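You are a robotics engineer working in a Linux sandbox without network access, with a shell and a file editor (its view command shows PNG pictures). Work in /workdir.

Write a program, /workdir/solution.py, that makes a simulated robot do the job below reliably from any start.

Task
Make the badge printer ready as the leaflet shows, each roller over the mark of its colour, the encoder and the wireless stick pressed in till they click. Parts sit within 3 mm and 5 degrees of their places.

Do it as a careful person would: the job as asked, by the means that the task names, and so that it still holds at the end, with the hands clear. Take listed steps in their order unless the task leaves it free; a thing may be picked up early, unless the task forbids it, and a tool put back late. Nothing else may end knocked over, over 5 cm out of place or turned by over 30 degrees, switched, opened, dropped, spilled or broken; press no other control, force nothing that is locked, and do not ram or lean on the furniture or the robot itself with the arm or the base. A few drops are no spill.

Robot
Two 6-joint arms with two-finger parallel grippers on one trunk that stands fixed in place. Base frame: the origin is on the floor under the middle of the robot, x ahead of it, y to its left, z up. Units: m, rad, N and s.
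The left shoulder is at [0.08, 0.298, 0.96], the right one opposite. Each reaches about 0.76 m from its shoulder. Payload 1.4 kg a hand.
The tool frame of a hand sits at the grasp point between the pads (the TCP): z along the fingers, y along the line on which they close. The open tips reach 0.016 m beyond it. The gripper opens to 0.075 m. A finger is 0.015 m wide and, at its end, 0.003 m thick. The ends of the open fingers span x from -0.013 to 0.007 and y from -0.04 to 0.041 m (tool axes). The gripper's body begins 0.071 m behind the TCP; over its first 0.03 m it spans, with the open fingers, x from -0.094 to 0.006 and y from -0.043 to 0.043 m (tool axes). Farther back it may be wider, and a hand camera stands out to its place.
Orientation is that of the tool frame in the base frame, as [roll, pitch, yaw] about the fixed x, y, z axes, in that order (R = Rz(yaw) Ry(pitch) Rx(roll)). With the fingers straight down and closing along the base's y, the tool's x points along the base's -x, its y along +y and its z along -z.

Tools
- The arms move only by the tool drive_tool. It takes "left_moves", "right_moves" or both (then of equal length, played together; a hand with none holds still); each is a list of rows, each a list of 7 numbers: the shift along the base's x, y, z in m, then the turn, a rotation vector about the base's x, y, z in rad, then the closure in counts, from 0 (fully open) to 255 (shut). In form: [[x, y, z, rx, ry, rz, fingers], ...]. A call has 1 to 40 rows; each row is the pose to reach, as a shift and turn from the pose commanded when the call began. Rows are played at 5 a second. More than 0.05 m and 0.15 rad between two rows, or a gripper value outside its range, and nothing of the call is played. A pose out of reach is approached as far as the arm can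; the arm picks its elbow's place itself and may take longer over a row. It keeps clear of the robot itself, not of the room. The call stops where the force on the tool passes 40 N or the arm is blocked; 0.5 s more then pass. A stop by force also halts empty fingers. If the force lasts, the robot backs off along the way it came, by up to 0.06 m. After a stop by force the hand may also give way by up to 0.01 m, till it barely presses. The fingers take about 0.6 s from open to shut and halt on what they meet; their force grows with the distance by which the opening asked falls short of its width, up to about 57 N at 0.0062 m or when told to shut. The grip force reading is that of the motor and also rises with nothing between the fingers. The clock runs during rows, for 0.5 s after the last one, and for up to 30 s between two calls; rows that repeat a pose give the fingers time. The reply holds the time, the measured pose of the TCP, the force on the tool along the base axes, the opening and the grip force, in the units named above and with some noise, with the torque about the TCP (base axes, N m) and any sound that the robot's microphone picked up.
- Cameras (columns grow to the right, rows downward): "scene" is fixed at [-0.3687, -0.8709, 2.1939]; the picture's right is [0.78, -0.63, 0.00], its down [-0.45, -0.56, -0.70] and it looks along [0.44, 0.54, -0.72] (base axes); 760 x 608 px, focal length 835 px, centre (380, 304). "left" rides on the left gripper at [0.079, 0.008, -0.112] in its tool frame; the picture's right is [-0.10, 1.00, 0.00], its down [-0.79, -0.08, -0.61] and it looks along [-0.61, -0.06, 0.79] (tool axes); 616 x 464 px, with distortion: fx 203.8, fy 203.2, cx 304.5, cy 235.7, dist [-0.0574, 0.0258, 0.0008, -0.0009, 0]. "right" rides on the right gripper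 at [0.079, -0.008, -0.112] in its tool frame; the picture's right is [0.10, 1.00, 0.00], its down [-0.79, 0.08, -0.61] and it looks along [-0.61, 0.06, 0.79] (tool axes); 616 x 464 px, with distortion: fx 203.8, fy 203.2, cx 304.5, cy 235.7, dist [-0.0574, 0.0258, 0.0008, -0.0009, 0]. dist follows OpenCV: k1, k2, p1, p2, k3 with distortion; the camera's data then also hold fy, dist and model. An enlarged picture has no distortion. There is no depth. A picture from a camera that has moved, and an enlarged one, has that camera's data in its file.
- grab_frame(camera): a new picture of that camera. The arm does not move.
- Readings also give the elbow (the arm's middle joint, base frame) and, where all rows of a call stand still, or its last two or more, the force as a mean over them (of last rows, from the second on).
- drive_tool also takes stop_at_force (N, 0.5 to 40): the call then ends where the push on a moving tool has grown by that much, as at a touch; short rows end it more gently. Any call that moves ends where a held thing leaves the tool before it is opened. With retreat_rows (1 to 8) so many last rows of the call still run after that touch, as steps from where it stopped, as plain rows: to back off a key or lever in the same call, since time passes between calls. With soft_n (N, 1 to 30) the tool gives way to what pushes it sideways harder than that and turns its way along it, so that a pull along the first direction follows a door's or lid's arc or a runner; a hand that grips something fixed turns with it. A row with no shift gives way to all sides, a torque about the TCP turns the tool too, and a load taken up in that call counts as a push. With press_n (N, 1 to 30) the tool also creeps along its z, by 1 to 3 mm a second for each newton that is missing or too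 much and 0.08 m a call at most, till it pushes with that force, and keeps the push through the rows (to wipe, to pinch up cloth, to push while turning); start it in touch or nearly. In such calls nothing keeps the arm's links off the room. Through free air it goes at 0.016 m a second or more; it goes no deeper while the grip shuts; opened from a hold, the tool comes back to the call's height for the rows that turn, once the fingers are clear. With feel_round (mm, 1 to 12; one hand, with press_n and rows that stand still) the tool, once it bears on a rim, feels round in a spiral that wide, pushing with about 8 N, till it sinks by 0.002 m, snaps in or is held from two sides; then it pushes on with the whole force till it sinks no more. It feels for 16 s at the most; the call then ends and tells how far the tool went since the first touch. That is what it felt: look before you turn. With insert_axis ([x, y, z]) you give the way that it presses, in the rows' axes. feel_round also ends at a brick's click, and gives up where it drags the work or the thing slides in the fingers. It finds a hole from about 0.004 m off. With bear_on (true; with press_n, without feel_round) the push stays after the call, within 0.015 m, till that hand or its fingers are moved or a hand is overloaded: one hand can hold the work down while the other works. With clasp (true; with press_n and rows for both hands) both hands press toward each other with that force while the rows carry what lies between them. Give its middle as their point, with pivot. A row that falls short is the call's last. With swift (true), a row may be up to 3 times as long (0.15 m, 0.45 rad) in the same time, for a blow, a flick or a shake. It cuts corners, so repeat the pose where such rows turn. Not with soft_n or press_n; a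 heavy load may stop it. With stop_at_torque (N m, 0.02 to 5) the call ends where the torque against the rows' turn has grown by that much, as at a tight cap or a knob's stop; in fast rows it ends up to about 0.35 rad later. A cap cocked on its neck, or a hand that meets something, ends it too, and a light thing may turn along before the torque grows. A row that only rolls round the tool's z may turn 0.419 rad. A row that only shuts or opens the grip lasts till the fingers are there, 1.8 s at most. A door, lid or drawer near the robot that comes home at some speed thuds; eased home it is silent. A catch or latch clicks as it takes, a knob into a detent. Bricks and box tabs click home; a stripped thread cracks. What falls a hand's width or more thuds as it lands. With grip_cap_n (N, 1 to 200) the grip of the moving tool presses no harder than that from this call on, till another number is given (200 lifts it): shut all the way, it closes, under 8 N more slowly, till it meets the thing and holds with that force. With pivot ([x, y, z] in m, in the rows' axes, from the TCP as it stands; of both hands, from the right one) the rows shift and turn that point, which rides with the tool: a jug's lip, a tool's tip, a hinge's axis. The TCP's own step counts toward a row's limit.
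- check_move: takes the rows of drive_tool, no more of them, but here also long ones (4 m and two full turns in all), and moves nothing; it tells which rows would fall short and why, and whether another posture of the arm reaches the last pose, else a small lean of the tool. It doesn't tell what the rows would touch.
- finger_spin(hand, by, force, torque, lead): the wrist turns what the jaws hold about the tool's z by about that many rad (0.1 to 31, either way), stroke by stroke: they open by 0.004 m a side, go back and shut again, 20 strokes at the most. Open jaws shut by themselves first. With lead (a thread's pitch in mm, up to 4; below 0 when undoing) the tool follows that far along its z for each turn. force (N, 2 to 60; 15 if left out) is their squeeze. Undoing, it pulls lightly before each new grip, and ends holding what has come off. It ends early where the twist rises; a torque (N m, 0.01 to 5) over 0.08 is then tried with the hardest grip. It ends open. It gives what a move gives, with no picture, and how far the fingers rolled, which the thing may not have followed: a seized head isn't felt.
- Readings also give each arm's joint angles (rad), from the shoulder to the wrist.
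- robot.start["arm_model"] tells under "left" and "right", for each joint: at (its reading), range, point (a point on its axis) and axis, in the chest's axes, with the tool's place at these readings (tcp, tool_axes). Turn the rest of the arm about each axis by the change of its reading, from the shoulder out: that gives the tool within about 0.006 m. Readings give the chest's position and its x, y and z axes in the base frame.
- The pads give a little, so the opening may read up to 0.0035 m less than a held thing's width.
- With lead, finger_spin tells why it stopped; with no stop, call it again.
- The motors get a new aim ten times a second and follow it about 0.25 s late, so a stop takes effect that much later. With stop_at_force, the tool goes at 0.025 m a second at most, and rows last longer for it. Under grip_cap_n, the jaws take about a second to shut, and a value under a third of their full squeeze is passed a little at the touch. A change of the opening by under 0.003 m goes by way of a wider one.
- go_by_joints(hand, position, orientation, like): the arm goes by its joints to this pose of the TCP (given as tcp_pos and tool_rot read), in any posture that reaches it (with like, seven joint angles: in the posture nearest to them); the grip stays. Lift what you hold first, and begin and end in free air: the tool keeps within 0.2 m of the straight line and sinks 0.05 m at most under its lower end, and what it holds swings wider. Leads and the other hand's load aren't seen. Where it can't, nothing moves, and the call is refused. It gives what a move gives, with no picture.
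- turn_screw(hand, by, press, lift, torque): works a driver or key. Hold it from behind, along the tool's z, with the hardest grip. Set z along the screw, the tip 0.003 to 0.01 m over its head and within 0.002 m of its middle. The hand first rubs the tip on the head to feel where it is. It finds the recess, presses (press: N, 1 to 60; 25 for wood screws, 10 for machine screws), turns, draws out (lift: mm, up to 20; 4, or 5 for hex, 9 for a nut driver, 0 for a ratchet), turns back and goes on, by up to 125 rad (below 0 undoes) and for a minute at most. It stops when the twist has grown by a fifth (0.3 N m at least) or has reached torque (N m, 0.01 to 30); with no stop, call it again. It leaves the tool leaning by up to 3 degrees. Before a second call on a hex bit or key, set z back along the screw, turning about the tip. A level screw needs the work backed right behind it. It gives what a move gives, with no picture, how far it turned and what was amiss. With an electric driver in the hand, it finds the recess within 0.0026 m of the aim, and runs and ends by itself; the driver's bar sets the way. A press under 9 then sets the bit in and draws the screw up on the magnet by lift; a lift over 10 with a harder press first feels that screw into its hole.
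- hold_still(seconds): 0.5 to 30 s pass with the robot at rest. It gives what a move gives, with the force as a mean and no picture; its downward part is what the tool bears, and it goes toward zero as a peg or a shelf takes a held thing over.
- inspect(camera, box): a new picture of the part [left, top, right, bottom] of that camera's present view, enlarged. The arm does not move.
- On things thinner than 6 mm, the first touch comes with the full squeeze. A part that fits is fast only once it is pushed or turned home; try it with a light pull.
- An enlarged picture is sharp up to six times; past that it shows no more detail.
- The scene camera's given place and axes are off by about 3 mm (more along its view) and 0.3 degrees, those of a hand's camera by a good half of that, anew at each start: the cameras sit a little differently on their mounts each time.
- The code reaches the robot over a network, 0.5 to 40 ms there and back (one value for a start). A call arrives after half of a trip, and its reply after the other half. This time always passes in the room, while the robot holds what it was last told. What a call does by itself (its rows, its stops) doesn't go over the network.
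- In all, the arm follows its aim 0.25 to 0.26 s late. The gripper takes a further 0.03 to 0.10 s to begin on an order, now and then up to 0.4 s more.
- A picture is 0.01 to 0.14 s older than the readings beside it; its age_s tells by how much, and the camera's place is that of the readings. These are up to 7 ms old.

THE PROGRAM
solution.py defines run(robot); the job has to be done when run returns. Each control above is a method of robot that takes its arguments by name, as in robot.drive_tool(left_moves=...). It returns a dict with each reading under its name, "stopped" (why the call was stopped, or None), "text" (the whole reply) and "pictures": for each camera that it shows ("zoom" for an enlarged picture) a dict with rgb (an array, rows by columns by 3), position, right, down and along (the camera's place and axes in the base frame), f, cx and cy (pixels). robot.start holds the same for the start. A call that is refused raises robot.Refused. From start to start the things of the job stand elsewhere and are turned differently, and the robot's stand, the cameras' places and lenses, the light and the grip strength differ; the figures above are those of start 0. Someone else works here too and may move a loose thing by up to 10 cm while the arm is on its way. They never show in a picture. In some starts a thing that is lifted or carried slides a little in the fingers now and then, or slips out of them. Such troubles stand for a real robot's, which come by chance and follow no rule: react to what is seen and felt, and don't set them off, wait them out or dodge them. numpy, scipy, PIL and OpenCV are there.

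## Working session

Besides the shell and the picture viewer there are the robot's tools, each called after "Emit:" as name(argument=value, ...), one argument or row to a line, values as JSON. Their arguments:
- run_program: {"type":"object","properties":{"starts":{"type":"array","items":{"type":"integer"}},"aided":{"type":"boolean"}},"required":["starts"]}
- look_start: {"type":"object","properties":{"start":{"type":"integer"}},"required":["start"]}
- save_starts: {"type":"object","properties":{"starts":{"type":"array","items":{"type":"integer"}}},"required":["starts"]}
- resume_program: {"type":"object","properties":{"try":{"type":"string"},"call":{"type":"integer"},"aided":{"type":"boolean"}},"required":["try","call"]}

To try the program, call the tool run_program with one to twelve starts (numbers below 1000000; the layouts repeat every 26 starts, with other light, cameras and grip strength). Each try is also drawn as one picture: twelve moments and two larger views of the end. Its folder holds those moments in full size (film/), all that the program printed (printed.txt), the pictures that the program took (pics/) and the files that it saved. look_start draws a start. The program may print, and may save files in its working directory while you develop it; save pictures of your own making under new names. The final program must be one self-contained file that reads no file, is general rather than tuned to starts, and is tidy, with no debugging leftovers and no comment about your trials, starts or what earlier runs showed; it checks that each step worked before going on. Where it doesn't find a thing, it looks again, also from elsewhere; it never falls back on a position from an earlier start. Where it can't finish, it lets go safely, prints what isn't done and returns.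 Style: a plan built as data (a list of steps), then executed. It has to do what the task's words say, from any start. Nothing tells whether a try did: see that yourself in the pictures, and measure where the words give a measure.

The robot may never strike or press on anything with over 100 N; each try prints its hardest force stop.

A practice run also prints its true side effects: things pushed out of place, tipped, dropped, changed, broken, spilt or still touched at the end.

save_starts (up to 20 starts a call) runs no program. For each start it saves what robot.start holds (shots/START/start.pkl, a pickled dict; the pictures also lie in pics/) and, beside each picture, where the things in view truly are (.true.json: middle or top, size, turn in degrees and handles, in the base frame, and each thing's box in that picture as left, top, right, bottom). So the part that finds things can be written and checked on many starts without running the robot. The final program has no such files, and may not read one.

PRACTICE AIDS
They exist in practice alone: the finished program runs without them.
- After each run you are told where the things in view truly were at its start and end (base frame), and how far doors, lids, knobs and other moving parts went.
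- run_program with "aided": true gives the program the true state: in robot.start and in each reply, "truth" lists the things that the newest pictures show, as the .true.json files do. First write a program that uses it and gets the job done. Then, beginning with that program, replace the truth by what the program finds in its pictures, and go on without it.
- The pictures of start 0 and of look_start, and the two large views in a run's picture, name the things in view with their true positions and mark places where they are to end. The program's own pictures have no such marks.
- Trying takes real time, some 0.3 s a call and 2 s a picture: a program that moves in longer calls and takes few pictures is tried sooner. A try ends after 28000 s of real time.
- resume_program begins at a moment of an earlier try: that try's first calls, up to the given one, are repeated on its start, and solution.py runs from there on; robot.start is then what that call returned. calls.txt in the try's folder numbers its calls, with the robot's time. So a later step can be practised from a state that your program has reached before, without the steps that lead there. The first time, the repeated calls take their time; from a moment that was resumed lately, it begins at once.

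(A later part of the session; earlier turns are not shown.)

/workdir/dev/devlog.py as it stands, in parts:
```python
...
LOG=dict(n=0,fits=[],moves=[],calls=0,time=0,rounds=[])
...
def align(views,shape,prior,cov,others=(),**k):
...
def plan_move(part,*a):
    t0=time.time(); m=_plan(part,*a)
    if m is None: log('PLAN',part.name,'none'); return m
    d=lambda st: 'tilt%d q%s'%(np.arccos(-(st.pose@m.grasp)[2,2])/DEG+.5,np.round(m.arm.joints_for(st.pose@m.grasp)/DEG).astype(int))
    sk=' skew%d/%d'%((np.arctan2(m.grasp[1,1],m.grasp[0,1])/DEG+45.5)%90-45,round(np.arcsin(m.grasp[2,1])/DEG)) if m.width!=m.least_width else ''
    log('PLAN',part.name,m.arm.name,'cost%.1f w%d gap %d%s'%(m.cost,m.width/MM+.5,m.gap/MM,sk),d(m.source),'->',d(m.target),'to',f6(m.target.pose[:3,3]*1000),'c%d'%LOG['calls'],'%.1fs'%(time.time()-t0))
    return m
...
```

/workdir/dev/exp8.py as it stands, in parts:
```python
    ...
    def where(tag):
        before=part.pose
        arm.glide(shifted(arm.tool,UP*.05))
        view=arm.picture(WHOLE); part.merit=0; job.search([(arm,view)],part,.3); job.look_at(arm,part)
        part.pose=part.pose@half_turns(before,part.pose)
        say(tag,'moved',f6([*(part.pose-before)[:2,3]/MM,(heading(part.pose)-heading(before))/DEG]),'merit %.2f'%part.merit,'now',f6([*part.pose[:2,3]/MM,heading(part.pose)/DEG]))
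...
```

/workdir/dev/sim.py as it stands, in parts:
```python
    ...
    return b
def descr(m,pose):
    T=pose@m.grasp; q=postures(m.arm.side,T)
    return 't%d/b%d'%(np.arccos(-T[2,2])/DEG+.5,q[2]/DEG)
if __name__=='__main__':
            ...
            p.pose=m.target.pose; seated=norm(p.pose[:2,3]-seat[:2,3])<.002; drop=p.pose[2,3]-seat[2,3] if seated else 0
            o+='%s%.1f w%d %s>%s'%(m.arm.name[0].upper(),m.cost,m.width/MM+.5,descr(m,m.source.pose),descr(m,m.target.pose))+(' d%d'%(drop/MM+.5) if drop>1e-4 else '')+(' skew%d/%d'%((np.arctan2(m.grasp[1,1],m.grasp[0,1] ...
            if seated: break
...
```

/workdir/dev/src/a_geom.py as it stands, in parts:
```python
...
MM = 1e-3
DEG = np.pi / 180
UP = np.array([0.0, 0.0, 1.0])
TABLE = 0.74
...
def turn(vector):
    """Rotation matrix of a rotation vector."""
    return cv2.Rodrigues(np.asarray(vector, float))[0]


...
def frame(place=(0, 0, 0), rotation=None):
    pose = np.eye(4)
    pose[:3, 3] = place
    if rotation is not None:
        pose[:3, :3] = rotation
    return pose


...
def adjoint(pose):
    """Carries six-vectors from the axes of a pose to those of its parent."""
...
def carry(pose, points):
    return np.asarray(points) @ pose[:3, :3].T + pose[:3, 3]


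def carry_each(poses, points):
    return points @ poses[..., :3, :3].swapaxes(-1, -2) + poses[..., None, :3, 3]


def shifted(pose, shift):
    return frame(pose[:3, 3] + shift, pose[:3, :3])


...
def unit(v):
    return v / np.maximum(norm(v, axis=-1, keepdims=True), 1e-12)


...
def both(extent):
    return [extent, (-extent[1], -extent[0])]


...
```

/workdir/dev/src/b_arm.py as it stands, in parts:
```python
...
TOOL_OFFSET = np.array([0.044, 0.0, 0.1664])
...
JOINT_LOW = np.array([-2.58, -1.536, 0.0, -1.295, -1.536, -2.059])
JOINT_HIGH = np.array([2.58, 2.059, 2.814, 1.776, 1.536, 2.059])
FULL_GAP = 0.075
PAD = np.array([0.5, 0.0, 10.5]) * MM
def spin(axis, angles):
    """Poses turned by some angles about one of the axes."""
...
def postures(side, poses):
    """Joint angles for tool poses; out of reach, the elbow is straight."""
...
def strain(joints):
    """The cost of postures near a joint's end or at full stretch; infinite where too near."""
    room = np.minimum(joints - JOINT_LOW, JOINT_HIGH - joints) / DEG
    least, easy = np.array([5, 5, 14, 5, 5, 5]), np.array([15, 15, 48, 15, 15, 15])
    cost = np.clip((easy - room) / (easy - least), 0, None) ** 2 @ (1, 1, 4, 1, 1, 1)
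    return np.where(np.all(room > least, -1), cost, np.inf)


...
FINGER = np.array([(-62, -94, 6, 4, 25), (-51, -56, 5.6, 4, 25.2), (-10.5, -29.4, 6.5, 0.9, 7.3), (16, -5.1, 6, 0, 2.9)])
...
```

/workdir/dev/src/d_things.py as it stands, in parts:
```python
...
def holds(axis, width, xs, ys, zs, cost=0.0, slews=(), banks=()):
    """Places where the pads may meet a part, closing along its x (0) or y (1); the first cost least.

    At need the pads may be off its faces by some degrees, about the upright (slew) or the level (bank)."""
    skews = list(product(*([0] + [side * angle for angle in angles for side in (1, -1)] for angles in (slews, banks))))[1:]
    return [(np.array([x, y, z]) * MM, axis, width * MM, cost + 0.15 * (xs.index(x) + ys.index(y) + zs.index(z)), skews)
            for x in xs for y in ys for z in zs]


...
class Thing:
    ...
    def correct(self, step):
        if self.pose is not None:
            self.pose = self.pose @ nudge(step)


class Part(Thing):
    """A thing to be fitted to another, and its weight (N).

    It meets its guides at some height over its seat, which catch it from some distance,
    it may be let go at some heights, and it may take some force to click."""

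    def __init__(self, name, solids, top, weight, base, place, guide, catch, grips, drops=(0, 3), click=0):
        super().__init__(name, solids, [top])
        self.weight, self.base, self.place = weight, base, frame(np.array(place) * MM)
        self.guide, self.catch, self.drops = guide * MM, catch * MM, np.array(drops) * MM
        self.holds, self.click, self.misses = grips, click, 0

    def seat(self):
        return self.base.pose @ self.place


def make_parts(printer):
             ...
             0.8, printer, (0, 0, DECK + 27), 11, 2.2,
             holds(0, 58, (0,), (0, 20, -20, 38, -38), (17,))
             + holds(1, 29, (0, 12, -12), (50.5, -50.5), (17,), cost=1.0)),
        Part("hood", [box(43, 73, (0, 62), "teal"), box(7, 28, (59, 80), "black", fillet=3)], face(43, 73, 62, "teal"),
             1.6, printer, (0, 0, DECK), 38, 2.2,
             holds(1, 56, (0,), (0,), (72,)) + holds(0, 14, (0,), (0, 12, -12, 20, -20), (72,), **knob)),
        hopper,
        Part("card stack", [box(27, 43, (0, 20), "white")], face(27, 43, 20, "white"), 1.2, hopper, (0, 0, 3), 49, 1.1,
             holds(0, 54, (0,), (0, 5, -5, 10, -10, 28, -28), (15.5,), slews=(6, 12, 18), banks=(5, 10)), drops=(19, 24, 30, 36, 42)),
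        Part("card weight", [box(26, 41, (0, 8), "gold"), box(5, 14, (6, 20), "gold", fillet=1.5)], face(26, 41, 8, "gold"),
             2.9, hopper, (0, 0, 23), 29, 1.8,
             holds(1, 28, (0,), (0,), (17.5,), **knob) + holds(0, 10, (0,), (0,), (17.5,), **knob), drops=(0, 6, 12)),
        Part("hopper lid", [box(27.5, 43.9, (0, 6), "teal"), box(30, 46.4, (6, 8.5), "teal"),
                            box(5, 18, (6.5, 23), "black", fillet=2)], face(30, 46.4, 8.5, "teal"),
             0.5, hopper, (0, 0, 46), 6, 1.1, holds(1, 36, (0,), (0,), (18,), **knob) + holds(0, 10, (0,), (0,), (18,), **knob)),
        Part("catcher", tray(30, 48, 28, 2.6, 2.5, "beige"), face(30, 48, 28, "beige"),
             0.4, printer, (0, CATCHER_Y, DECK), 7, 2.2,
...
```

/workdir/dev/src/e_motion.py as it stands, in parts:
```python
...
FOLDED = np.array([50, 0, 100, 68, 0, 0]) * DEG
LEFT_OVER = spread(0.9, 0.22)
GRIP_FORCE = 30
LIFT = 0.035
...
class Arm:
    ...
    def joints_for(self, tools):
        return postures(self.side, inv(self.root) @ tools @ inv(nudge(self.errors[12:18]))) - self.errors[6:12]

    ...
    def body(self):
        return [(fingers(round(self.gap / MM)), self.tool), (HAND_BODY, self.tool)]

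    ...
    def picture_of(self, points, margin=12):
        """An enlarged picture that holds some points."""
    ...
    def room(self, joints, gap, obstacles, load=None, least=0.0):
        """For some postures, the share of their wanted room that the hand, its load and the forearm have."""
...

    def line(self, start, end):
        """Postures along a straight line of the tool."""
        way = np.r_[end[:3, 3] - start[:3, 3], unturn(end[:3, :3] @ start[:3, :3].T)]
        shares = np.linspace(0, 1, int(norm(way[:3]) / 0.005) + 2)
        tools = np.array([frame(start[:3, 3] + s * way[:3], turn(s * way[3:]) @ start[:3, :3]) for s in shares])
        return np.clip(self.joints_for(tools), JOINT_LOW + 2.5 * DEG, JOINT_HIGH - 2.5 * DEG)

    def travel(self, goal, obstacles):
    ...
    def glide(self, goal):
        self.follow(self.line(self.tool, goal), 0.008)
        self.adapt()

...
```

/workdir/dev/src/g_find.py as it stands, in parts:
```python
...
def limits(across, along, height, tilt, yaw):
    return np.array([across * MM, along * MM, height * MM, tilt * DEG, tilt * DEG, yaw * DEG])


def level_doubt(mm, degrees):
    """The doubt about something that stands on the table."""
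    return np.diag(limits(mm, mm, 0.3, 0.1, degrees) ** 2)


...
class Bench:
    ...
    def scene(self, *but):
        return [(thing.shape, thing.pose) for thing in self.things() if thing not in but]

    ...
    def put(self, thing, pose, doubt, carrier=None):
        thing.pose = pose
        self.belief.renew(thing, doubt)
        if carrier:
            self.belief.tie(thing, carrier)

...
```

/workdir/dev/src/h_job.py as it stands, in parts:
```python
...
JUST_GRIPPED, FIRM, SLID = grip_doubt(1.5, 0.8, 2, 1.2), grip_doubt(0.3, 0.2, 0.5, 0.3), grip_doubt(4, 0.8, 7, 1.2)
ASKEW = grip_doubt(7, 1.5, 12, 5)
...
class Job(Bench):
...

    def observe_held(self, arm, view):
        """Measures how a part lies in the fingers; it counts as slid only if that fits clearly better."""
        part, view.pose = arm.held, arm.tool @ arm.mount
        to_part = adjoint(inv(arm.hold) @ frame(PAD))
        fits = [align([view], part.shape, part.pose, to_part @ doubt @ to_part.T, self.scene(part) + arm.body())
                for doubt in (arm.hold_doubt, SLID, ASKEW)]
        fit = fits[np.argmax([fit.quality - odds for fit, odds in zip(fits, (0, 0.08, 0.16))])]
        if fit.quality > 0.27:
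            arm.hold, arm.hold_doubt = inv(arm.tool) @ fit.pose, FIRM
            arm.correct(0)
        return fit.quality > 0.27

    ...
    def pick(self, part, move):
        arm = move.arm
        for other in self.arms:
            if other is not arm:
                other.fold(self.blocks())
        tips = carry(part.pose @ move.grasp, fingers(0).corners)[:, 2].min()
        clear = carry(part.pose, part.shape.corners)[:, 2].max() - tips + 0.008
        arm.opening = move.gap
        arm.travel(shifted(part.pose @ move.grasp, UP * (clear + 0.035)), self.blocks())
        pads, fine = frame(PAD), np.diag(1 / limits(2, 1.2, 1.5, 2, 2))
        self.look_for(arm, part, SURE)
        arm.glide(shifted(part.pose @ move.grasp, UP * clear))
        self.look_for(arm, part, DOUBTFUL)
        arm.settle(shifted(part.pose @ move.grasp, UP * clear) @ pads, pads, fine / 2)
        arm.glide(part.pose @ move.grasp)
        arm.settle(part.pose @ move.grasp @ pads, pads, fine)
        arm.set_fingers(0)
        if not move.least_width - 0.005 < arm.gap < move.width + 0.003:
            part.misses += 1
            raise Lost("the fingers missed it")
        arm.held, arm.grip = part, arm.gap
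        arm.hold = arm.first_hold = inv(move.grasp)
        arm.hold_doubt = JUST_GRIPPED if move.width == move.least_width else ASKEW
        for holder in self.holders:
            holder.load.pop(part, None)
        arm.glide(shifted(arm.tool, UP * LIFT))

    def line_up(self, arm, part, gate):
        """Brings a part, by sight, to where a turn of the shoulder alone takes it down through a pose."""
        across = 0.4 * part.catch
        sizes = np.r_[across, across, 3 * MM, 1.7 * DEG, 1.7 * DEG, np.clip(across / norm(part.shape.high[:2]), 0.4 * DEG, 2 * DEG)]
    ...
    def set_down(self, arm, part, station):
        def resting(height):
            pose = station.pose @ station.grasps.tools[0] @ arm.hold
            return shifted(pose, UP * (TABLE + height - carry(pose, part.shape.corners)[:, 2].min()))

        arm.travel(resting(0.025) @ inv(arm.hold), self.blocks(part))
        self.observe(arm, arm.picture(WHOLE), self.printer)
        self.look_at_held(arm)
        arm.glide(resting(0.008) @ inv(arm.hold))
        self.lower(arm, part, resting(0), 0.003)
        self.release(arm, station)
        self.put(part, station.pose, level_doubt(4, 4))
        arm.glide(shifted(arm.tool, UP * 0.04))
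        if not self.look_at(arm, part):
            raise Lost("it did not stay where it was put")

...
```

```bash
cd /workdir/dev; rm -rf src_bak3; cp -r src src_bak3; cat > ed.py <<'E'
def sub(f,a,b):
    f='/workdir/dev/src/'+f; s=open(f).read(); assert s.count(a)==1,(f,a,s.count(a)); open(f,'w').write(s.replace(a,b))
E
cat > src/f_plan.py <<'E'


# ---------------------------------------------------------------- choosing grasps

HALF_TURN = spin(2, np.pi)
DETOUR, AWKWARD = 2.5, 4.0
PICK_SPARES, PLACE_SPARES = (0.018, 0.012, 0.008), (0.009, 0.005, 0.003)
HAND_CORNERS = np.array([(-96, 43, -62), (-96, -43, -62), (100, 20, -112), (100, -20, -112), (0, 0, 16)]) * MM


def awkwardness(arm, tools, lift):
    """The cost of the arm's postures at some poses of the tool, and of lifting it from there."""
    steep, camera_low = -tools[..., 2, 2], -tools[..., 2, 0]
    fair = (steep > -0.1) & (np.min(tools[..., 2, :3] @ HAND_CORNERS.T, -1) + tools[..., 2, 3] > TABLE)
    cost = np.where(fair, 1.5 * (1 - steep) + np.clip(camera_low - 0.5, 0, None), np.inf)
    cost[fair] += np.maximum(*(strain(arm.joints_for(frame(UP * height) @ tools[fair])) for height in (0, lift)))
    return cost


def jaws(tools, skin):
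    """Where the fingers of some tools would meet the skin of a part, along their y."""
    local = carry_each(inv(tools).astype(np.float32), skin) / MM
    x, y, z = np.moveaxis(local, -1, 0)
    between = (z < FINGER[-1, 0] - 1) & (x < FINGER[-1, 2]) & (x > np.interp(z, FINGER[:, 0], FINGER[:, 1])) & (np.abs(y) < 38)
    return np.array([np.where(between, side * y, -99).max(1) for side in (1, -1)]) * MM


class Grasps:
    """Ways to grip a part, and their costs. Of each there is the tool's pose in the part's axes and the width
    between the pads, first as they meet it and then once it has turned flat against them."""

    def __init__(self, rows):
        self.met, self.met_widths, self.held, self.held_widths, self.costs = (np.array(column) for column in zip(*rows))

    @classmethod
    def of(cls, part, askew):
        """The grasps that meet a part's faces squarely and, if asked for, those that are slewed or banked."""
        tilts = spin(1, np.arange(-90, 91, 5) * DEG) @ np.diag([-1.0, 1, -1, 1]) @ frame(-PAD)
        rows = []
        for point, axis, width, cost, skews in part.holds:
            squares = frame(point) @ spin(2, np.array([0, np.pi]) + (1 - axis) * np.pi / 2)[:, None]
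            held = (squares @ tilts).reshape(-1, 4, 4)
            rows += [(tool, width, tool, width, cost) for tool in held]
            skin = askew and skews and part.shape.skin(point, 0.05)
            for slew, bank in skews if askew else ():
                met = (squares @ spin(2, slew * DEG) @ spin(0, bank * DEG) @ tilts).reshape(-1, 4, 4)
                rows += [(tool @ frame((0, (a - b) / 2, 0)), max(round(a + b, 3), width) + 0.001, square, width,
                          cost + 0.8 + abs(slew) / 20 + abs(bank) / 8)
                         for tool, square, a, b in zip(met, held, *jaws(met, skin)) if 0.8 * width < a + b < FULL_GAP - 0.007]
        return cls(rows)


class Station:
    """A pose at which an arm takes or leaves a part, and what each grasp costs there; at a seat, how far the part falls."""

    def __init__(self, arm, part, grasps, pose, obstacles, taking, cost=0.0, drop=None):
        self.arm, self.grasps, self.pose, self.obstacles, self.drop = arm, grasps, pose, obstacles, drop
        if taking:
            self.tools, self.widths, self.spares, self.own = pose @ grasps.met, grasps.met_widths, PICK_SPARES, [(part.shape, pose)]
        else:
            self.tools, self.widths, self.spares, self.own = pose @ grasps.held, grasps.held_widths, PLACE_SPARES, []
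        self.costs = cost + awkwardness(arm, self.tools, LIFT if drop is None else part.guide + 0.012 - drop)
        self.gaps = np.zeros(len(self.costs))

    def examine(self, chosen):
        """Adds the cost of crowding to some grasps, and settles how wide their fingers open."""
        chosen = chosen[(self.gaps[chosen] == 0) & np.isfinite(self.costs[chosen])]
        for width in set(self.widths[chosen]):
            some = chosen[self.widths[chosen] == width]
            gaps, joints = np.minimum(width + np.array(self.spares), FULL_GAP), self.arm.joints_for(self.tools[some])
            shares = np.minimum([self.arm.room(joints, gap, self.obstacles + self.own) for gap in gaps],
                                self.arm.room(joints, width, self.obstacles))
            tried = np.where(shares > 0.25, 4 * (1 - shares) ** 2, np.inf) + 0.15 * np.arange(len(gaps))[:, None]
            self.costs[some] += tried.min(0)
            self.gaps[some] = gaps[tried.argmin(0)]


class Move:
    """One carrying of a part between two stations, with the grasp that suits both best."""

    def __init__(self, source, target, bound=np.inf):
        self.source, self.target, self.arm, grasps = source, target, source.arm, source.grasps
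        while True:
            costs = grasps.costs + source.costs + target.costs
            order = np.argsort(costs)[:20]
            best, self.cost = order[0], costs[order[0]]
            if self.cost >= bound:
                self.cost = np.inf
                break
            if source.gaps[best] and target.gaps[best]:
                break
            order = order[costs[order] < bound]
            source.examine(order)
            target.examine(order[np.isfinite(source.costs[order])])
        self.met, self.held, self.gap = grasps.met[best], grasps.held[best], source.gaps[best]
        self.met_width, self.held_width = grasps.met_widths[best], grasps.held_widths[best]


def best_move(sources, targets, bound=np.inf):
    best = None
    for source in sources:
        for target in targets:
            if target.arm is source.arm:
                move = Move(source, target, bound)
                if move.cost < bound:
                    best, bound = move, move.cost
    return best


def seat_stations(arms, part, grasps, obstacles):
    """The part at its seat, either way round, or a little above to be let fall into it."""
    return [Station(arm, part, grasps, shifted(part.seat() @ flip, UP * drop), obstacles, False, 0.3 * rank, drop)
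            for rank, drop in enumerate(part.drops) for arm in arms for flip in (np.eye(4), HALF_TURN)]


def is_free(part, poses, things, ground):
    """Whether a part at some poses on the table, all in one stance, is clear of the other things and among them."""
    low, high = part.shape.low, part.shape.high
    outline = np.array(list(product(*(np.linspace(a, b, int((b - a) / 0.02) + 2) for a, b in zip(low, high)))))
    heights = carry(poses[0], outline)[:, 2]
    outlines = carry_each(poses, outline[heights < heights.min() + MM]) + UP * 1.002
    blocks = [(thing.block, shifted(thing.pose, UP)) for thing in things if thing is not part]
    edge = cv2.convexHull(ground.astype(np.float32))[:, 0]
    inward = unit((np.roll(edge, -1, 0) - edge) @ [[0, 1], [-1, 0]])
    among = np.all(outlines.mean(1)[:, :2] @ inward.T - np.sum(edge * inward, 1) > 0.6 * norm(high[:2]), 1)
    return among & (room(outlines, 0.0, 0.018, blocks) >= 1)


def free_spots(part, things, ground):
    """Poses among some points known to be on the table where a part can be set down."""
    places = list(product(*(np.arange(low, high, 0.025) for low, high in zip(ground.min(0), ground.max(0)))))
    found = []
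    for stance in part.stances:
        height = TABLE - carry(stance, part.shape.corners)[:, 2].min()
        poses = np.array([frame((x, y, height)) for x, y in places])[:, None] @ spin(2, np.arange(16) * np.pi / 8) @ stance
        poses = poses.reshape(-1, 4, 4)
        found.append(poses[is_free(part, poses, things, ground)])
    return np.concatenate(found)


def plan_move(part, arms, things, ground):
    """The best move toward the seat: straight there, or to a spot on the table for a new grasp."""
    obstacles = [(thing.shape, thing.pose) for thing in things if thing is not part]
    best, bound = None, np.inf
    square = Grasps.of(part, False)
    for askew in (False, True):
        grasps = Grasps.of(part, True) if askew else square
        sources = [Station(arm, part, grasps, part.pose, obstacles, True) for arm in arms]
        best = best_move(sources, seat_stations(arms, part, grasps, obstacles), bound) or best
        bound = best.cost if best else np.inf
        if bound > DETOUR + 0.5:
            seats = seat_stations(arms, part, square, obstacles)
            best = detour(part, sources, seats, obstacles, free_spots(part, things, ground), bound) or best
        bound = best.cost if best else np.inf
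        if bound < AWKWARD:
            break
    return best


def hope(stations, spots):
    """For each of some spots, the least cost that a move between it and one of the stations may have."""
    least, grasps = np.full(len(spots), np.inf), stations[0].grasps
    for arm in dict.fromkeys(station.arm for station in stations):
        own = [station for station in stations if station.arm is arm]
        for station in own:
            station.examine(np.argsort(grasps.costs + station.costs)[:1500])
        costs = grasps.costs + np.min([np.where(station.gaps, station.costs, np.inf) for station in own], 0)
        order = np.argsort(costs)[:np.isfinite(costs).sum()]
        firsts = np.unique(np.round(grasps.held[order, :3, :3], 2) + 0.0, axis=0, return_index=True)[1]
        for k in order[np.sort(firsts)[:70]]:
            least = np.minimum(least, costs[k] + awkwardness(arm, spots @ grasps.held[k], LIFT))
    return least


def detour(part, sources, seats, obstacles, spots, bound):
    """The best move to one of some spots from which the part can go on to its seat; its cost is that of both."""
    extra = DETOUR + 0.5 * norm(spots[:, :3, 3] - part.pose[:3, 3], axis=1)
    hopes, best = extra + hope(seats, spots), None
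    spots, extra, hopes = (column[hopes < bound] for column in (spots, extra, hopes))
    hopes += hope(sources, spots)
    for n in np.argsort(hopes)[:60]:
        if hopes[n] >= bound:
            break
        there = best_move(sources, [Station(source.arm, part, source.grasps, spots[n], obstacles, False)
                                    for source in sources], bound - extra[n])
        onward = there and best_move([Station(source.arm, part, seats[0].grasps, spots[n], obstacles, True)
                                      for source in sources], seats, bound - extra[n] - there.cost)
        if onward:
            best = there
            best.cost = bound = extra[n] + there.cost + onward.cost
    return best


def plan_release(arm, things, ground, wanted, to_seat):
    """Where an arm can best leave a part as it holds it: at the seat if asked to, or else on the table near a pose.

    A part that has swung in the fingers may be set down on its edge, with the hand as it was when it took it."""
    part = arm.held
    present, first = (Grasps([(inv(hold), arm.gap) * 2 + (0.0,)]) for hold in (arm.hold, arm.first_hold))
    obstacles = [(thing.shape, thing.pose) for thing in things if thing is not part]

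    def best(stations):
        for station in stations:
            station.examine(np.zeros(1, int))
        return min((station for station in stations if np.isfinite(station.costs[0])), key=lambda s: s.costs[0], default=None)

    def on_table(grasps):
        spots = free_spots(part, things, ground)
        costs = 10 * norm(spots[:, :2, 3] - wanted[:2, 3], axis=1) + 3 * norm(spots[:, :3, :3] - wanted[:3, :3], axis=(1, 2))
        order = np.argsort(costs + awkwardness(arm, spots @ grasps.held[0], LIFT))[:200]
        return best([Station(arm, part, grasps, spots[n], obstacles, False, costs[n]) for n in order])

    return to_seat and best(seat_stations([arm], part, present, obstacles)) or on_table(present) or on_table(first)
E
python - <<'E'
from ed import sub
sub('d_things.py','''    it may be let go at some heights, and it may take some force to click."""

    def __init__(self, name, solids, top, weight, base, place, guide, catch, grips, drops=(0, 3), click=0):''','''    it may be let go at some heights, it may take some force to click, and it may be stood on end."""

    def __init__(self, name, solids, top, weight, base, place, guide, catch, grips, drops=(0, 3), click=0, stances=(0,)):''')
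sub('d_things.py','''        self.holds, self.click, self.misses = grips, click, 0
''','''        self.holds, self.click, self.stances, self.misses = grips, click, spin(0, np.radians(stances)), 0
''')
sub('d_things.py','''holds(0, 54, (0,), (0, 5, -5, 10, -10, 28, -28), (15.5,), slews=(6, 12, 18), banks=(5, 10)), drops=(19, 24, 30, 36, 42)),''','''holds(0, 54, (0,), (0, 8, -8, 18, -18, 30, -30), (15.5, 18), slews=(9, 18), banks=(10,)),
             drops=(24, 30, 36, 42), stances=(0, 90, -90)),''')
sub('d_things.py','''    return [(np.array([x, y, z]) * MM, axis, width * MM, cost + 0.15 * (xs.index(x) + ys.index(y) + zs.index(z)), skews)
''','''    return [(np.array([x, y, z]) * MM, axis, width * MM, cost + 0.15 * ((xs.index(x) + 1) // 2 + (ys.index(y) + 1) // 2 + zs.index(z)), skews)
''')
sub('e_motion.py','''        tools = np.array([frame(start[:3, 3] + s * way[:3], turn(s * way[3:]) @ start[:3, :3]) for s in shares])
        return np.clip(self.joints_for(tools), JOINT_LOW + 2.5 * DEG, JOINT_HIGH - 2.5 * DEG)
''','''        return np.array([self.reach(frame(start[:3, 3] + s * way[:3], turn(s * way[3:]) @ start[:3, :3])) for s in shares])
''')
sub('e_motion.py','''    def line(self, start, end):
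''','''    def reach(self, tool):
        """The posture for a pose of the tool, which leans outward if that is needed to keep the elbow bent."""
        place, joints = tool[:3, 3], self.joints_for(tool)
        if joints[2] < LEAST_BEND:
            axis = unit(np.cross(self.shoulder[:3, 3] - place, tool[:3, :3] @ TOOL_OFFSET))
            leaning = self.joints_for(np.array([frame(place, turn(lean * axis) @ tool[:3, :3]) for lean in LEANS]))
            joints = leaning[np.argmax(np.minimum(leaning[:, 2], LEAST_BEND))]
        return np.clip(joints, JOINT_LOW + 2.5 * DEG, JOINT_HIGH - 2.5 * DEG)

    def line(self, start, end):
''')
sub('e_motion.py','''LEFT_OVER = spread''','''LEAST_BEND, LEANS = 16 * DEG, np.arange(0, 30, 0.25) * DEG
LEFT_OVER = spread''')
sub('b_arm.py','np.array([5, 5, 14, 5, 5, 5])','np.array([5, 5, 18, 5, 5, 5])')
sub('g_find.py','''def level_doubt(mm, degrees):
    """The doubt about something that stands on the table."""
    return np.diag(limits(mm, mm, 0.3, 0.1, degrees) ** 2)
''','''def level_doubt(mm, degrees, pose=np.eye(4)):
    """The doubt about something that stands on the table, in the axes of its pose."""
    axes = adjoint(frame(rotation=pose[:3, :3]))
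    return axes.T @ np.diag(limits(mm, mm, 0.3, 0.1, degrees) ** 2) @ axes
''')
sub('h_job.py','''        self.put(part, station.pose, level_doubt(4, 4))''','''        self.put(part, station.pose, level_doubt(4, 4, station.pose))''')
sub('h_job.py','pose = station.pose @ station.grasps.tools[0] @ arm.hold','pose = station.tools[0] @ arm.hold')
s=open('src/h_job.py').read()
s=s.replace('part.pose @ move.grasp','part.pose @ move.met')
open('src/h_job.py','w').write(s)
sub('h_job.py','''        if not move.least_width - 0.005 < arm.gap < move.width + 0.003:''','''        if not move.held_width - 0.005 < arm.gap < move.met_width + 0.003:''')
sub('h_job.py','''        arm.hold = arm.first_hold = inv(move.grasp)
        arm.hold_doubt = JUST_GRIPPED if move.width == move.least_width else ASKEW
''','''        arm.hold = arm.first_hold = inv(move.held)
        arm.hold_doubt = JUST_GRIPPED
''')
sub('h_job.py','''        arm.glide(shifted(arm.tool, UP * LIFT))

    def line_up''','''        arm.glide(shifted(arm.tool, UP * LIFT))
        if move.met_width > move.held_width:
            self.find_hold(arm, [inv(move.held), inv(move.met)])

    def line_up''')
sub('h_job.py','''    def observe_held(self, arm, view):
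        """Measures how a part lies in the fingers; it counts as slid only if that fits clearly better."""
        part, view.pose = arm.held, arm.tool @ arm.mount
        to_part = adjoint(inv(arm.hold) @ frame(PAD))
        fits = [align([view], part.shape, part.pose, to_part @ doubt @ to_part.T, self.scene(part) + arm.body())
                for doubt in (arm.hold_doubt, SLID, ASKEW)]
''','''    def fit_held(self, arm, view, hold, doubt, method):
        to_part, view.pose = adjoint(inv(hold) @ frame(PAD)), arm.tool @ arm.mount
        return method([view], arm.held.shape, arm.tool @ hold, to_part @ doubt @ to_part.T, self.scene(arm.held) + arm.body())

    def find_hold(self, arm, holds):
        """Finds out how a part has come to lie in the fingers, where that may be far from each of some ways."""
        view = arm.picture_of(np.concatenate([carry(arm.tool @ hold, arm.held.block.corners) for hold in holds]), 30)
        fit = max((self.fit_held(arm, view, hold, ASKEW, align_widely) for hold in holds), key=lambda fit: fit.merit)
        if fit.merit > 0.27:
            arm.hold = inv(arm.tool) @ fit.pose
            arm.correct(0)

    def observe_held(self, arm, view):
        """Measures how a part lies in the fingers; it counts as slid only if that fits clearly better."""
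        fits = [self.fit_held(arm, view, arm.hold, doubt, align) for doubt in (arm.hold_doubt, SLID, ASKEW)]
''')
s=open('devlog.py').read()
s=s.replace("m.width!=m.least_width","m.met_width!=m.held_width").replace("m.width/MM","m.met_width/MM")
s=s.replace("""d=lambda st: 'tilt%d q%s'%(np.arccos(-(st.pose@m.grasp)[2,2])/DEG+.5,np.round(m.arm.joints_for(st.pose@m.grasp)/DEG).astype(int))""","""d=lambda T: 'tilt%d%s q%s'%(np.arccos(-T[2,2])/DEG+.5,'du'[int(T[2,0]>0)],np.round(m.arm.joints_for(T)/DEG).astype(int))""")
s=s.replace("d(m.source),'->',d(m.target)","d(m.source.pose@m.met),'->',d(m.target.pose@m.held)").replace("m.grasp","m.met")
s=s.replace("'c%d'%LOG['calls'],'%.1fs'","'STAND'*int(m.target.pose[2,2]<.5),'c%d'%LOG['calls'],'%.1fs'")
open('devlog.py','w').write(s)
s=open('sim.py').read()
s=s.replace("""def descr(m,pose):
    T=pose@m.grasp; q=postures(m.arm.side,T)
    return 't%d/b%d'%(np.arccos(-T[2,2])/DEG+.5,q[2]/DEG)""","""def descr(m,T):
    q=postures(m.arm.side,T)
    return 't%d%s/b%d'%(np.arccos(-T[2,2])/DEG+.5,'du'[int(T[2,0]>0)],q[2]/DEG)""")
s=s.replace("descr(m,m.source.pose),descr(m,m.target.pose))","descr(m,m.source.pose@m.met),descr(m,m.target.pose@m.held))+' STAND'*int(m.target.pose[2,2]<.5)").replace("m.width!=m.least_width","m.met_width!=m.held_width").replace("m.width/MM","m.met_width/MM").replace("m.grasp","m.met")
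open('sim.py','w').write(s)
E
export OMP_NUM_THREADS=1 OPENBLAS_NUM_THREADS=1; (timeout 570 python sim.py 0 1 2 3 4 5 6 7 8 9 > o1.txt 2>&1 &  timeout 570 python sim.py 10 11 12 13 14 15 16 17 18 19 > o2.txt 2>&1; wait); cat o1.txt o2.txt
```

```text
0 P(0.53,0.23) 13s hopp:R4.4 w31 t55d/b44>t55d/b45 | weig:R2.9 w28 t0d/b81>t0d/b89 + L0.3 w28 t25d/b50>t25d/b58 | catc:R3.5 w60 t35d/b47>t35d/b107 + L0.0 w60 t0d/b53>t0d/b52
1 P(0.53,0.18) 7s catc:R2.7 w60 t10d/b52>t10d/b99 + L0.0 w60 t0d/b51>t0d/b50
2 P(0.58,0.03) 19s stac:R4.6 w54 t40u/b67>t40u/b25 d42 | catc:R4.5 w3 t30d/b45>t30d/b68 + L0.8 w3 t25d/b57>t25d/b55
3 P(0.58,0.03) 31s hopp:R4.9 w31 t60d/b31>t60d/b103 | stac:R7.1 w54 t0d/b84>t0d/b94 + R4.6 w54 t40u/b78>t40u/b25 d42 | catc:R3.7 w60 t25d/b55>t25d/b99 + L0.8 w3 t25d/b52>t25d/b55
4 P(0.58,0.13) 17s hood:L3.6 w14 t30d/b54>t30d/b54 + L0.7 w56 t35d/b54>t35d/b58 | stac:FAIL | catc:R3.6 w60 t25d/b51>t25d/b74 + L0.7 w3 t20d/b51>t20d/b49
5 P(0.58,0.13) 17s stac:R6.0 w54 t40d/b100>t50u/b59 STAND + R2.5 w54 t20u/b67>t70d/b43 d36 | catc:R5.6 w60 t50d/b39>t50d/b89 + L0.7 w3 t20d/b51>t20d/b49
6 P(0.53,0.23) 14s hopp:R3.7 w60 t60d/b32>t60d/b51 | stac:R3.6 w54 t10d/b56>t10d/b72 + L1.0 w54 t20u/b56>t20u/b48 d36 | catc:R2.6 w60 t5d/b50>t5d/b79 + L0.0 w60 t0d/b56>t0d/b52
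7 P(0.58,-0.07) 15s roll:L3.5 w16 t10d/b70>t10d/b56 + R0.9 w16 t30d/b71>t30d/b49 d3 | cass:L3.8 w29 t45d/b106>t45d/b44 d3 | stac:FAIL | catc:R4.3 w60 t30d/b49>t30d/b102 + L0.9 w3 t30d/b87>t30d/b51
8 P(0.53,0.18) 16s stac:FAIL | catc:R3.1 w60 t30d/b55>t30d/b105 + L0.0 w60 t0d/b51>t0d/b51
9 P(0.58,0.03) 24s enco:L3.7 w18 t35d/b131>t35d/b42 d3 | stac:R6.4 w54 t40d/b107>t50u/b81 STAND + R2.8 w54 t15u/b78>t75d/b42 d36 | catc:R5.8 w60 t55d/b44>t55d/b94 + L0.8 w3 t25d/b55>t25d/b55
10 P(0.58,0.13) 15s stac:R6.5 w54 t40d/b40>t50u/b63 STAND + R2.5 w54 t20u/b60>t70d/b43 d36 | catc:R4.1 w3 t25d/b50>t25d/b90 + L0.7 w3 t20d/b53>t20d/b49
11 P(0.58,0.23) 18s enco:FAIL | stac:R6.4 w54 t40d/b49>t50u/b58 STAND + R2.8 w54 t5u/b55>t85d/b45 d42 | weig:R4.2 w10 t30d/b44>t30d/b77 + L0.9 w28 t30d/b51>t30d/b47
12 P(0.58,0.03) 21s stac:R6.9 w54 t30d/b120>t60u/b86 STAND + R2.8 w54 t15u/b99>t75d/b42 d36 | weig:R4.3 w31 t55d/b45>t55d/b86 d6 skew-19/0 | catc:R3.8 w60 t25d/b47>t25d/b91 + L0.8 w3 t25d/b52>t25d/b55
13 P(0.53,0.18) 9s hood:L3.7 w56 t70d/b36>t70d/b120 | catc:R2.9 w60 t20d/b47>t20d/b107 + L0.0 w60 t0d/b52>t0d/b50
14 P(0.53,0.18) 7s catc:R3.6 w60 t30d/b44>t30d/b113 + L0.0 w60 t0d/b55>t0d/b50
15 P(0.63,0.08) 20s cass:L4.2 w29 t50d/b55>t50d/b48 d3 | hood:L13.2 w25 t75d/b24>t75d/b60 skew-39/0 + L1.6 w56 t50d/b55>t50d/b57 | stac:R7.8 w54 t40d/b87>t50u/b52 STAND + R4.2 w54 t0d/b56>t90d/b41 d42 | catc:FAIL
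16 P(0.63,0.13) 17s cass:L3.6 w29 t45d/b80>t45d/b50 d3 | hood:L6.2 w14 t55d/b45>t55d/b90 + L1.3 w56 t45d/b58>t45d/b57 | hopp:R5.9 w60 t35d/b51>t35d/b62 + R2.2 w2 t45d/b57>t45d/b43 | stac:R10.8 w61 t55d/b42>t35u/b65 STAND skew-17/0 + R4.4 w54 t5u/b51>t85d/b32 d42 | catc:R3.7 w60 t15d/b52>t15d/b61 + L1.0 w3 t30d/b51>t30d/b46
17 P(0.53,0.13) 14s catc:R4.7 w3 t45d/b46>t45d/b72 + L0.0 w60 t0d/b52>t0d/b52
18 P(0.58,0.13) 16s stac:R6.0 w54 t40d/b91>t50u/b63 STAND + R2.5 w54 t20u/b62>t70d/b43 d36 | weig:R3.5 w28 t40d/b130>t40d/b41 | catc:R5.3 w3 t45d/b44>t45d/b65 + L0.7 w3 t20d/b54>t20d/b49
19 P(0.48,0.28) 23s hood:L6.2 w56 t70d/b35>t70d/b96 + L0.0 w56 t10d/b58>t10d/b65 | catc:R9.8 w8 t56d/b27>t55d/b98 skew0/10 + L0.0 w60 t0d/b60>t0d/b62
```

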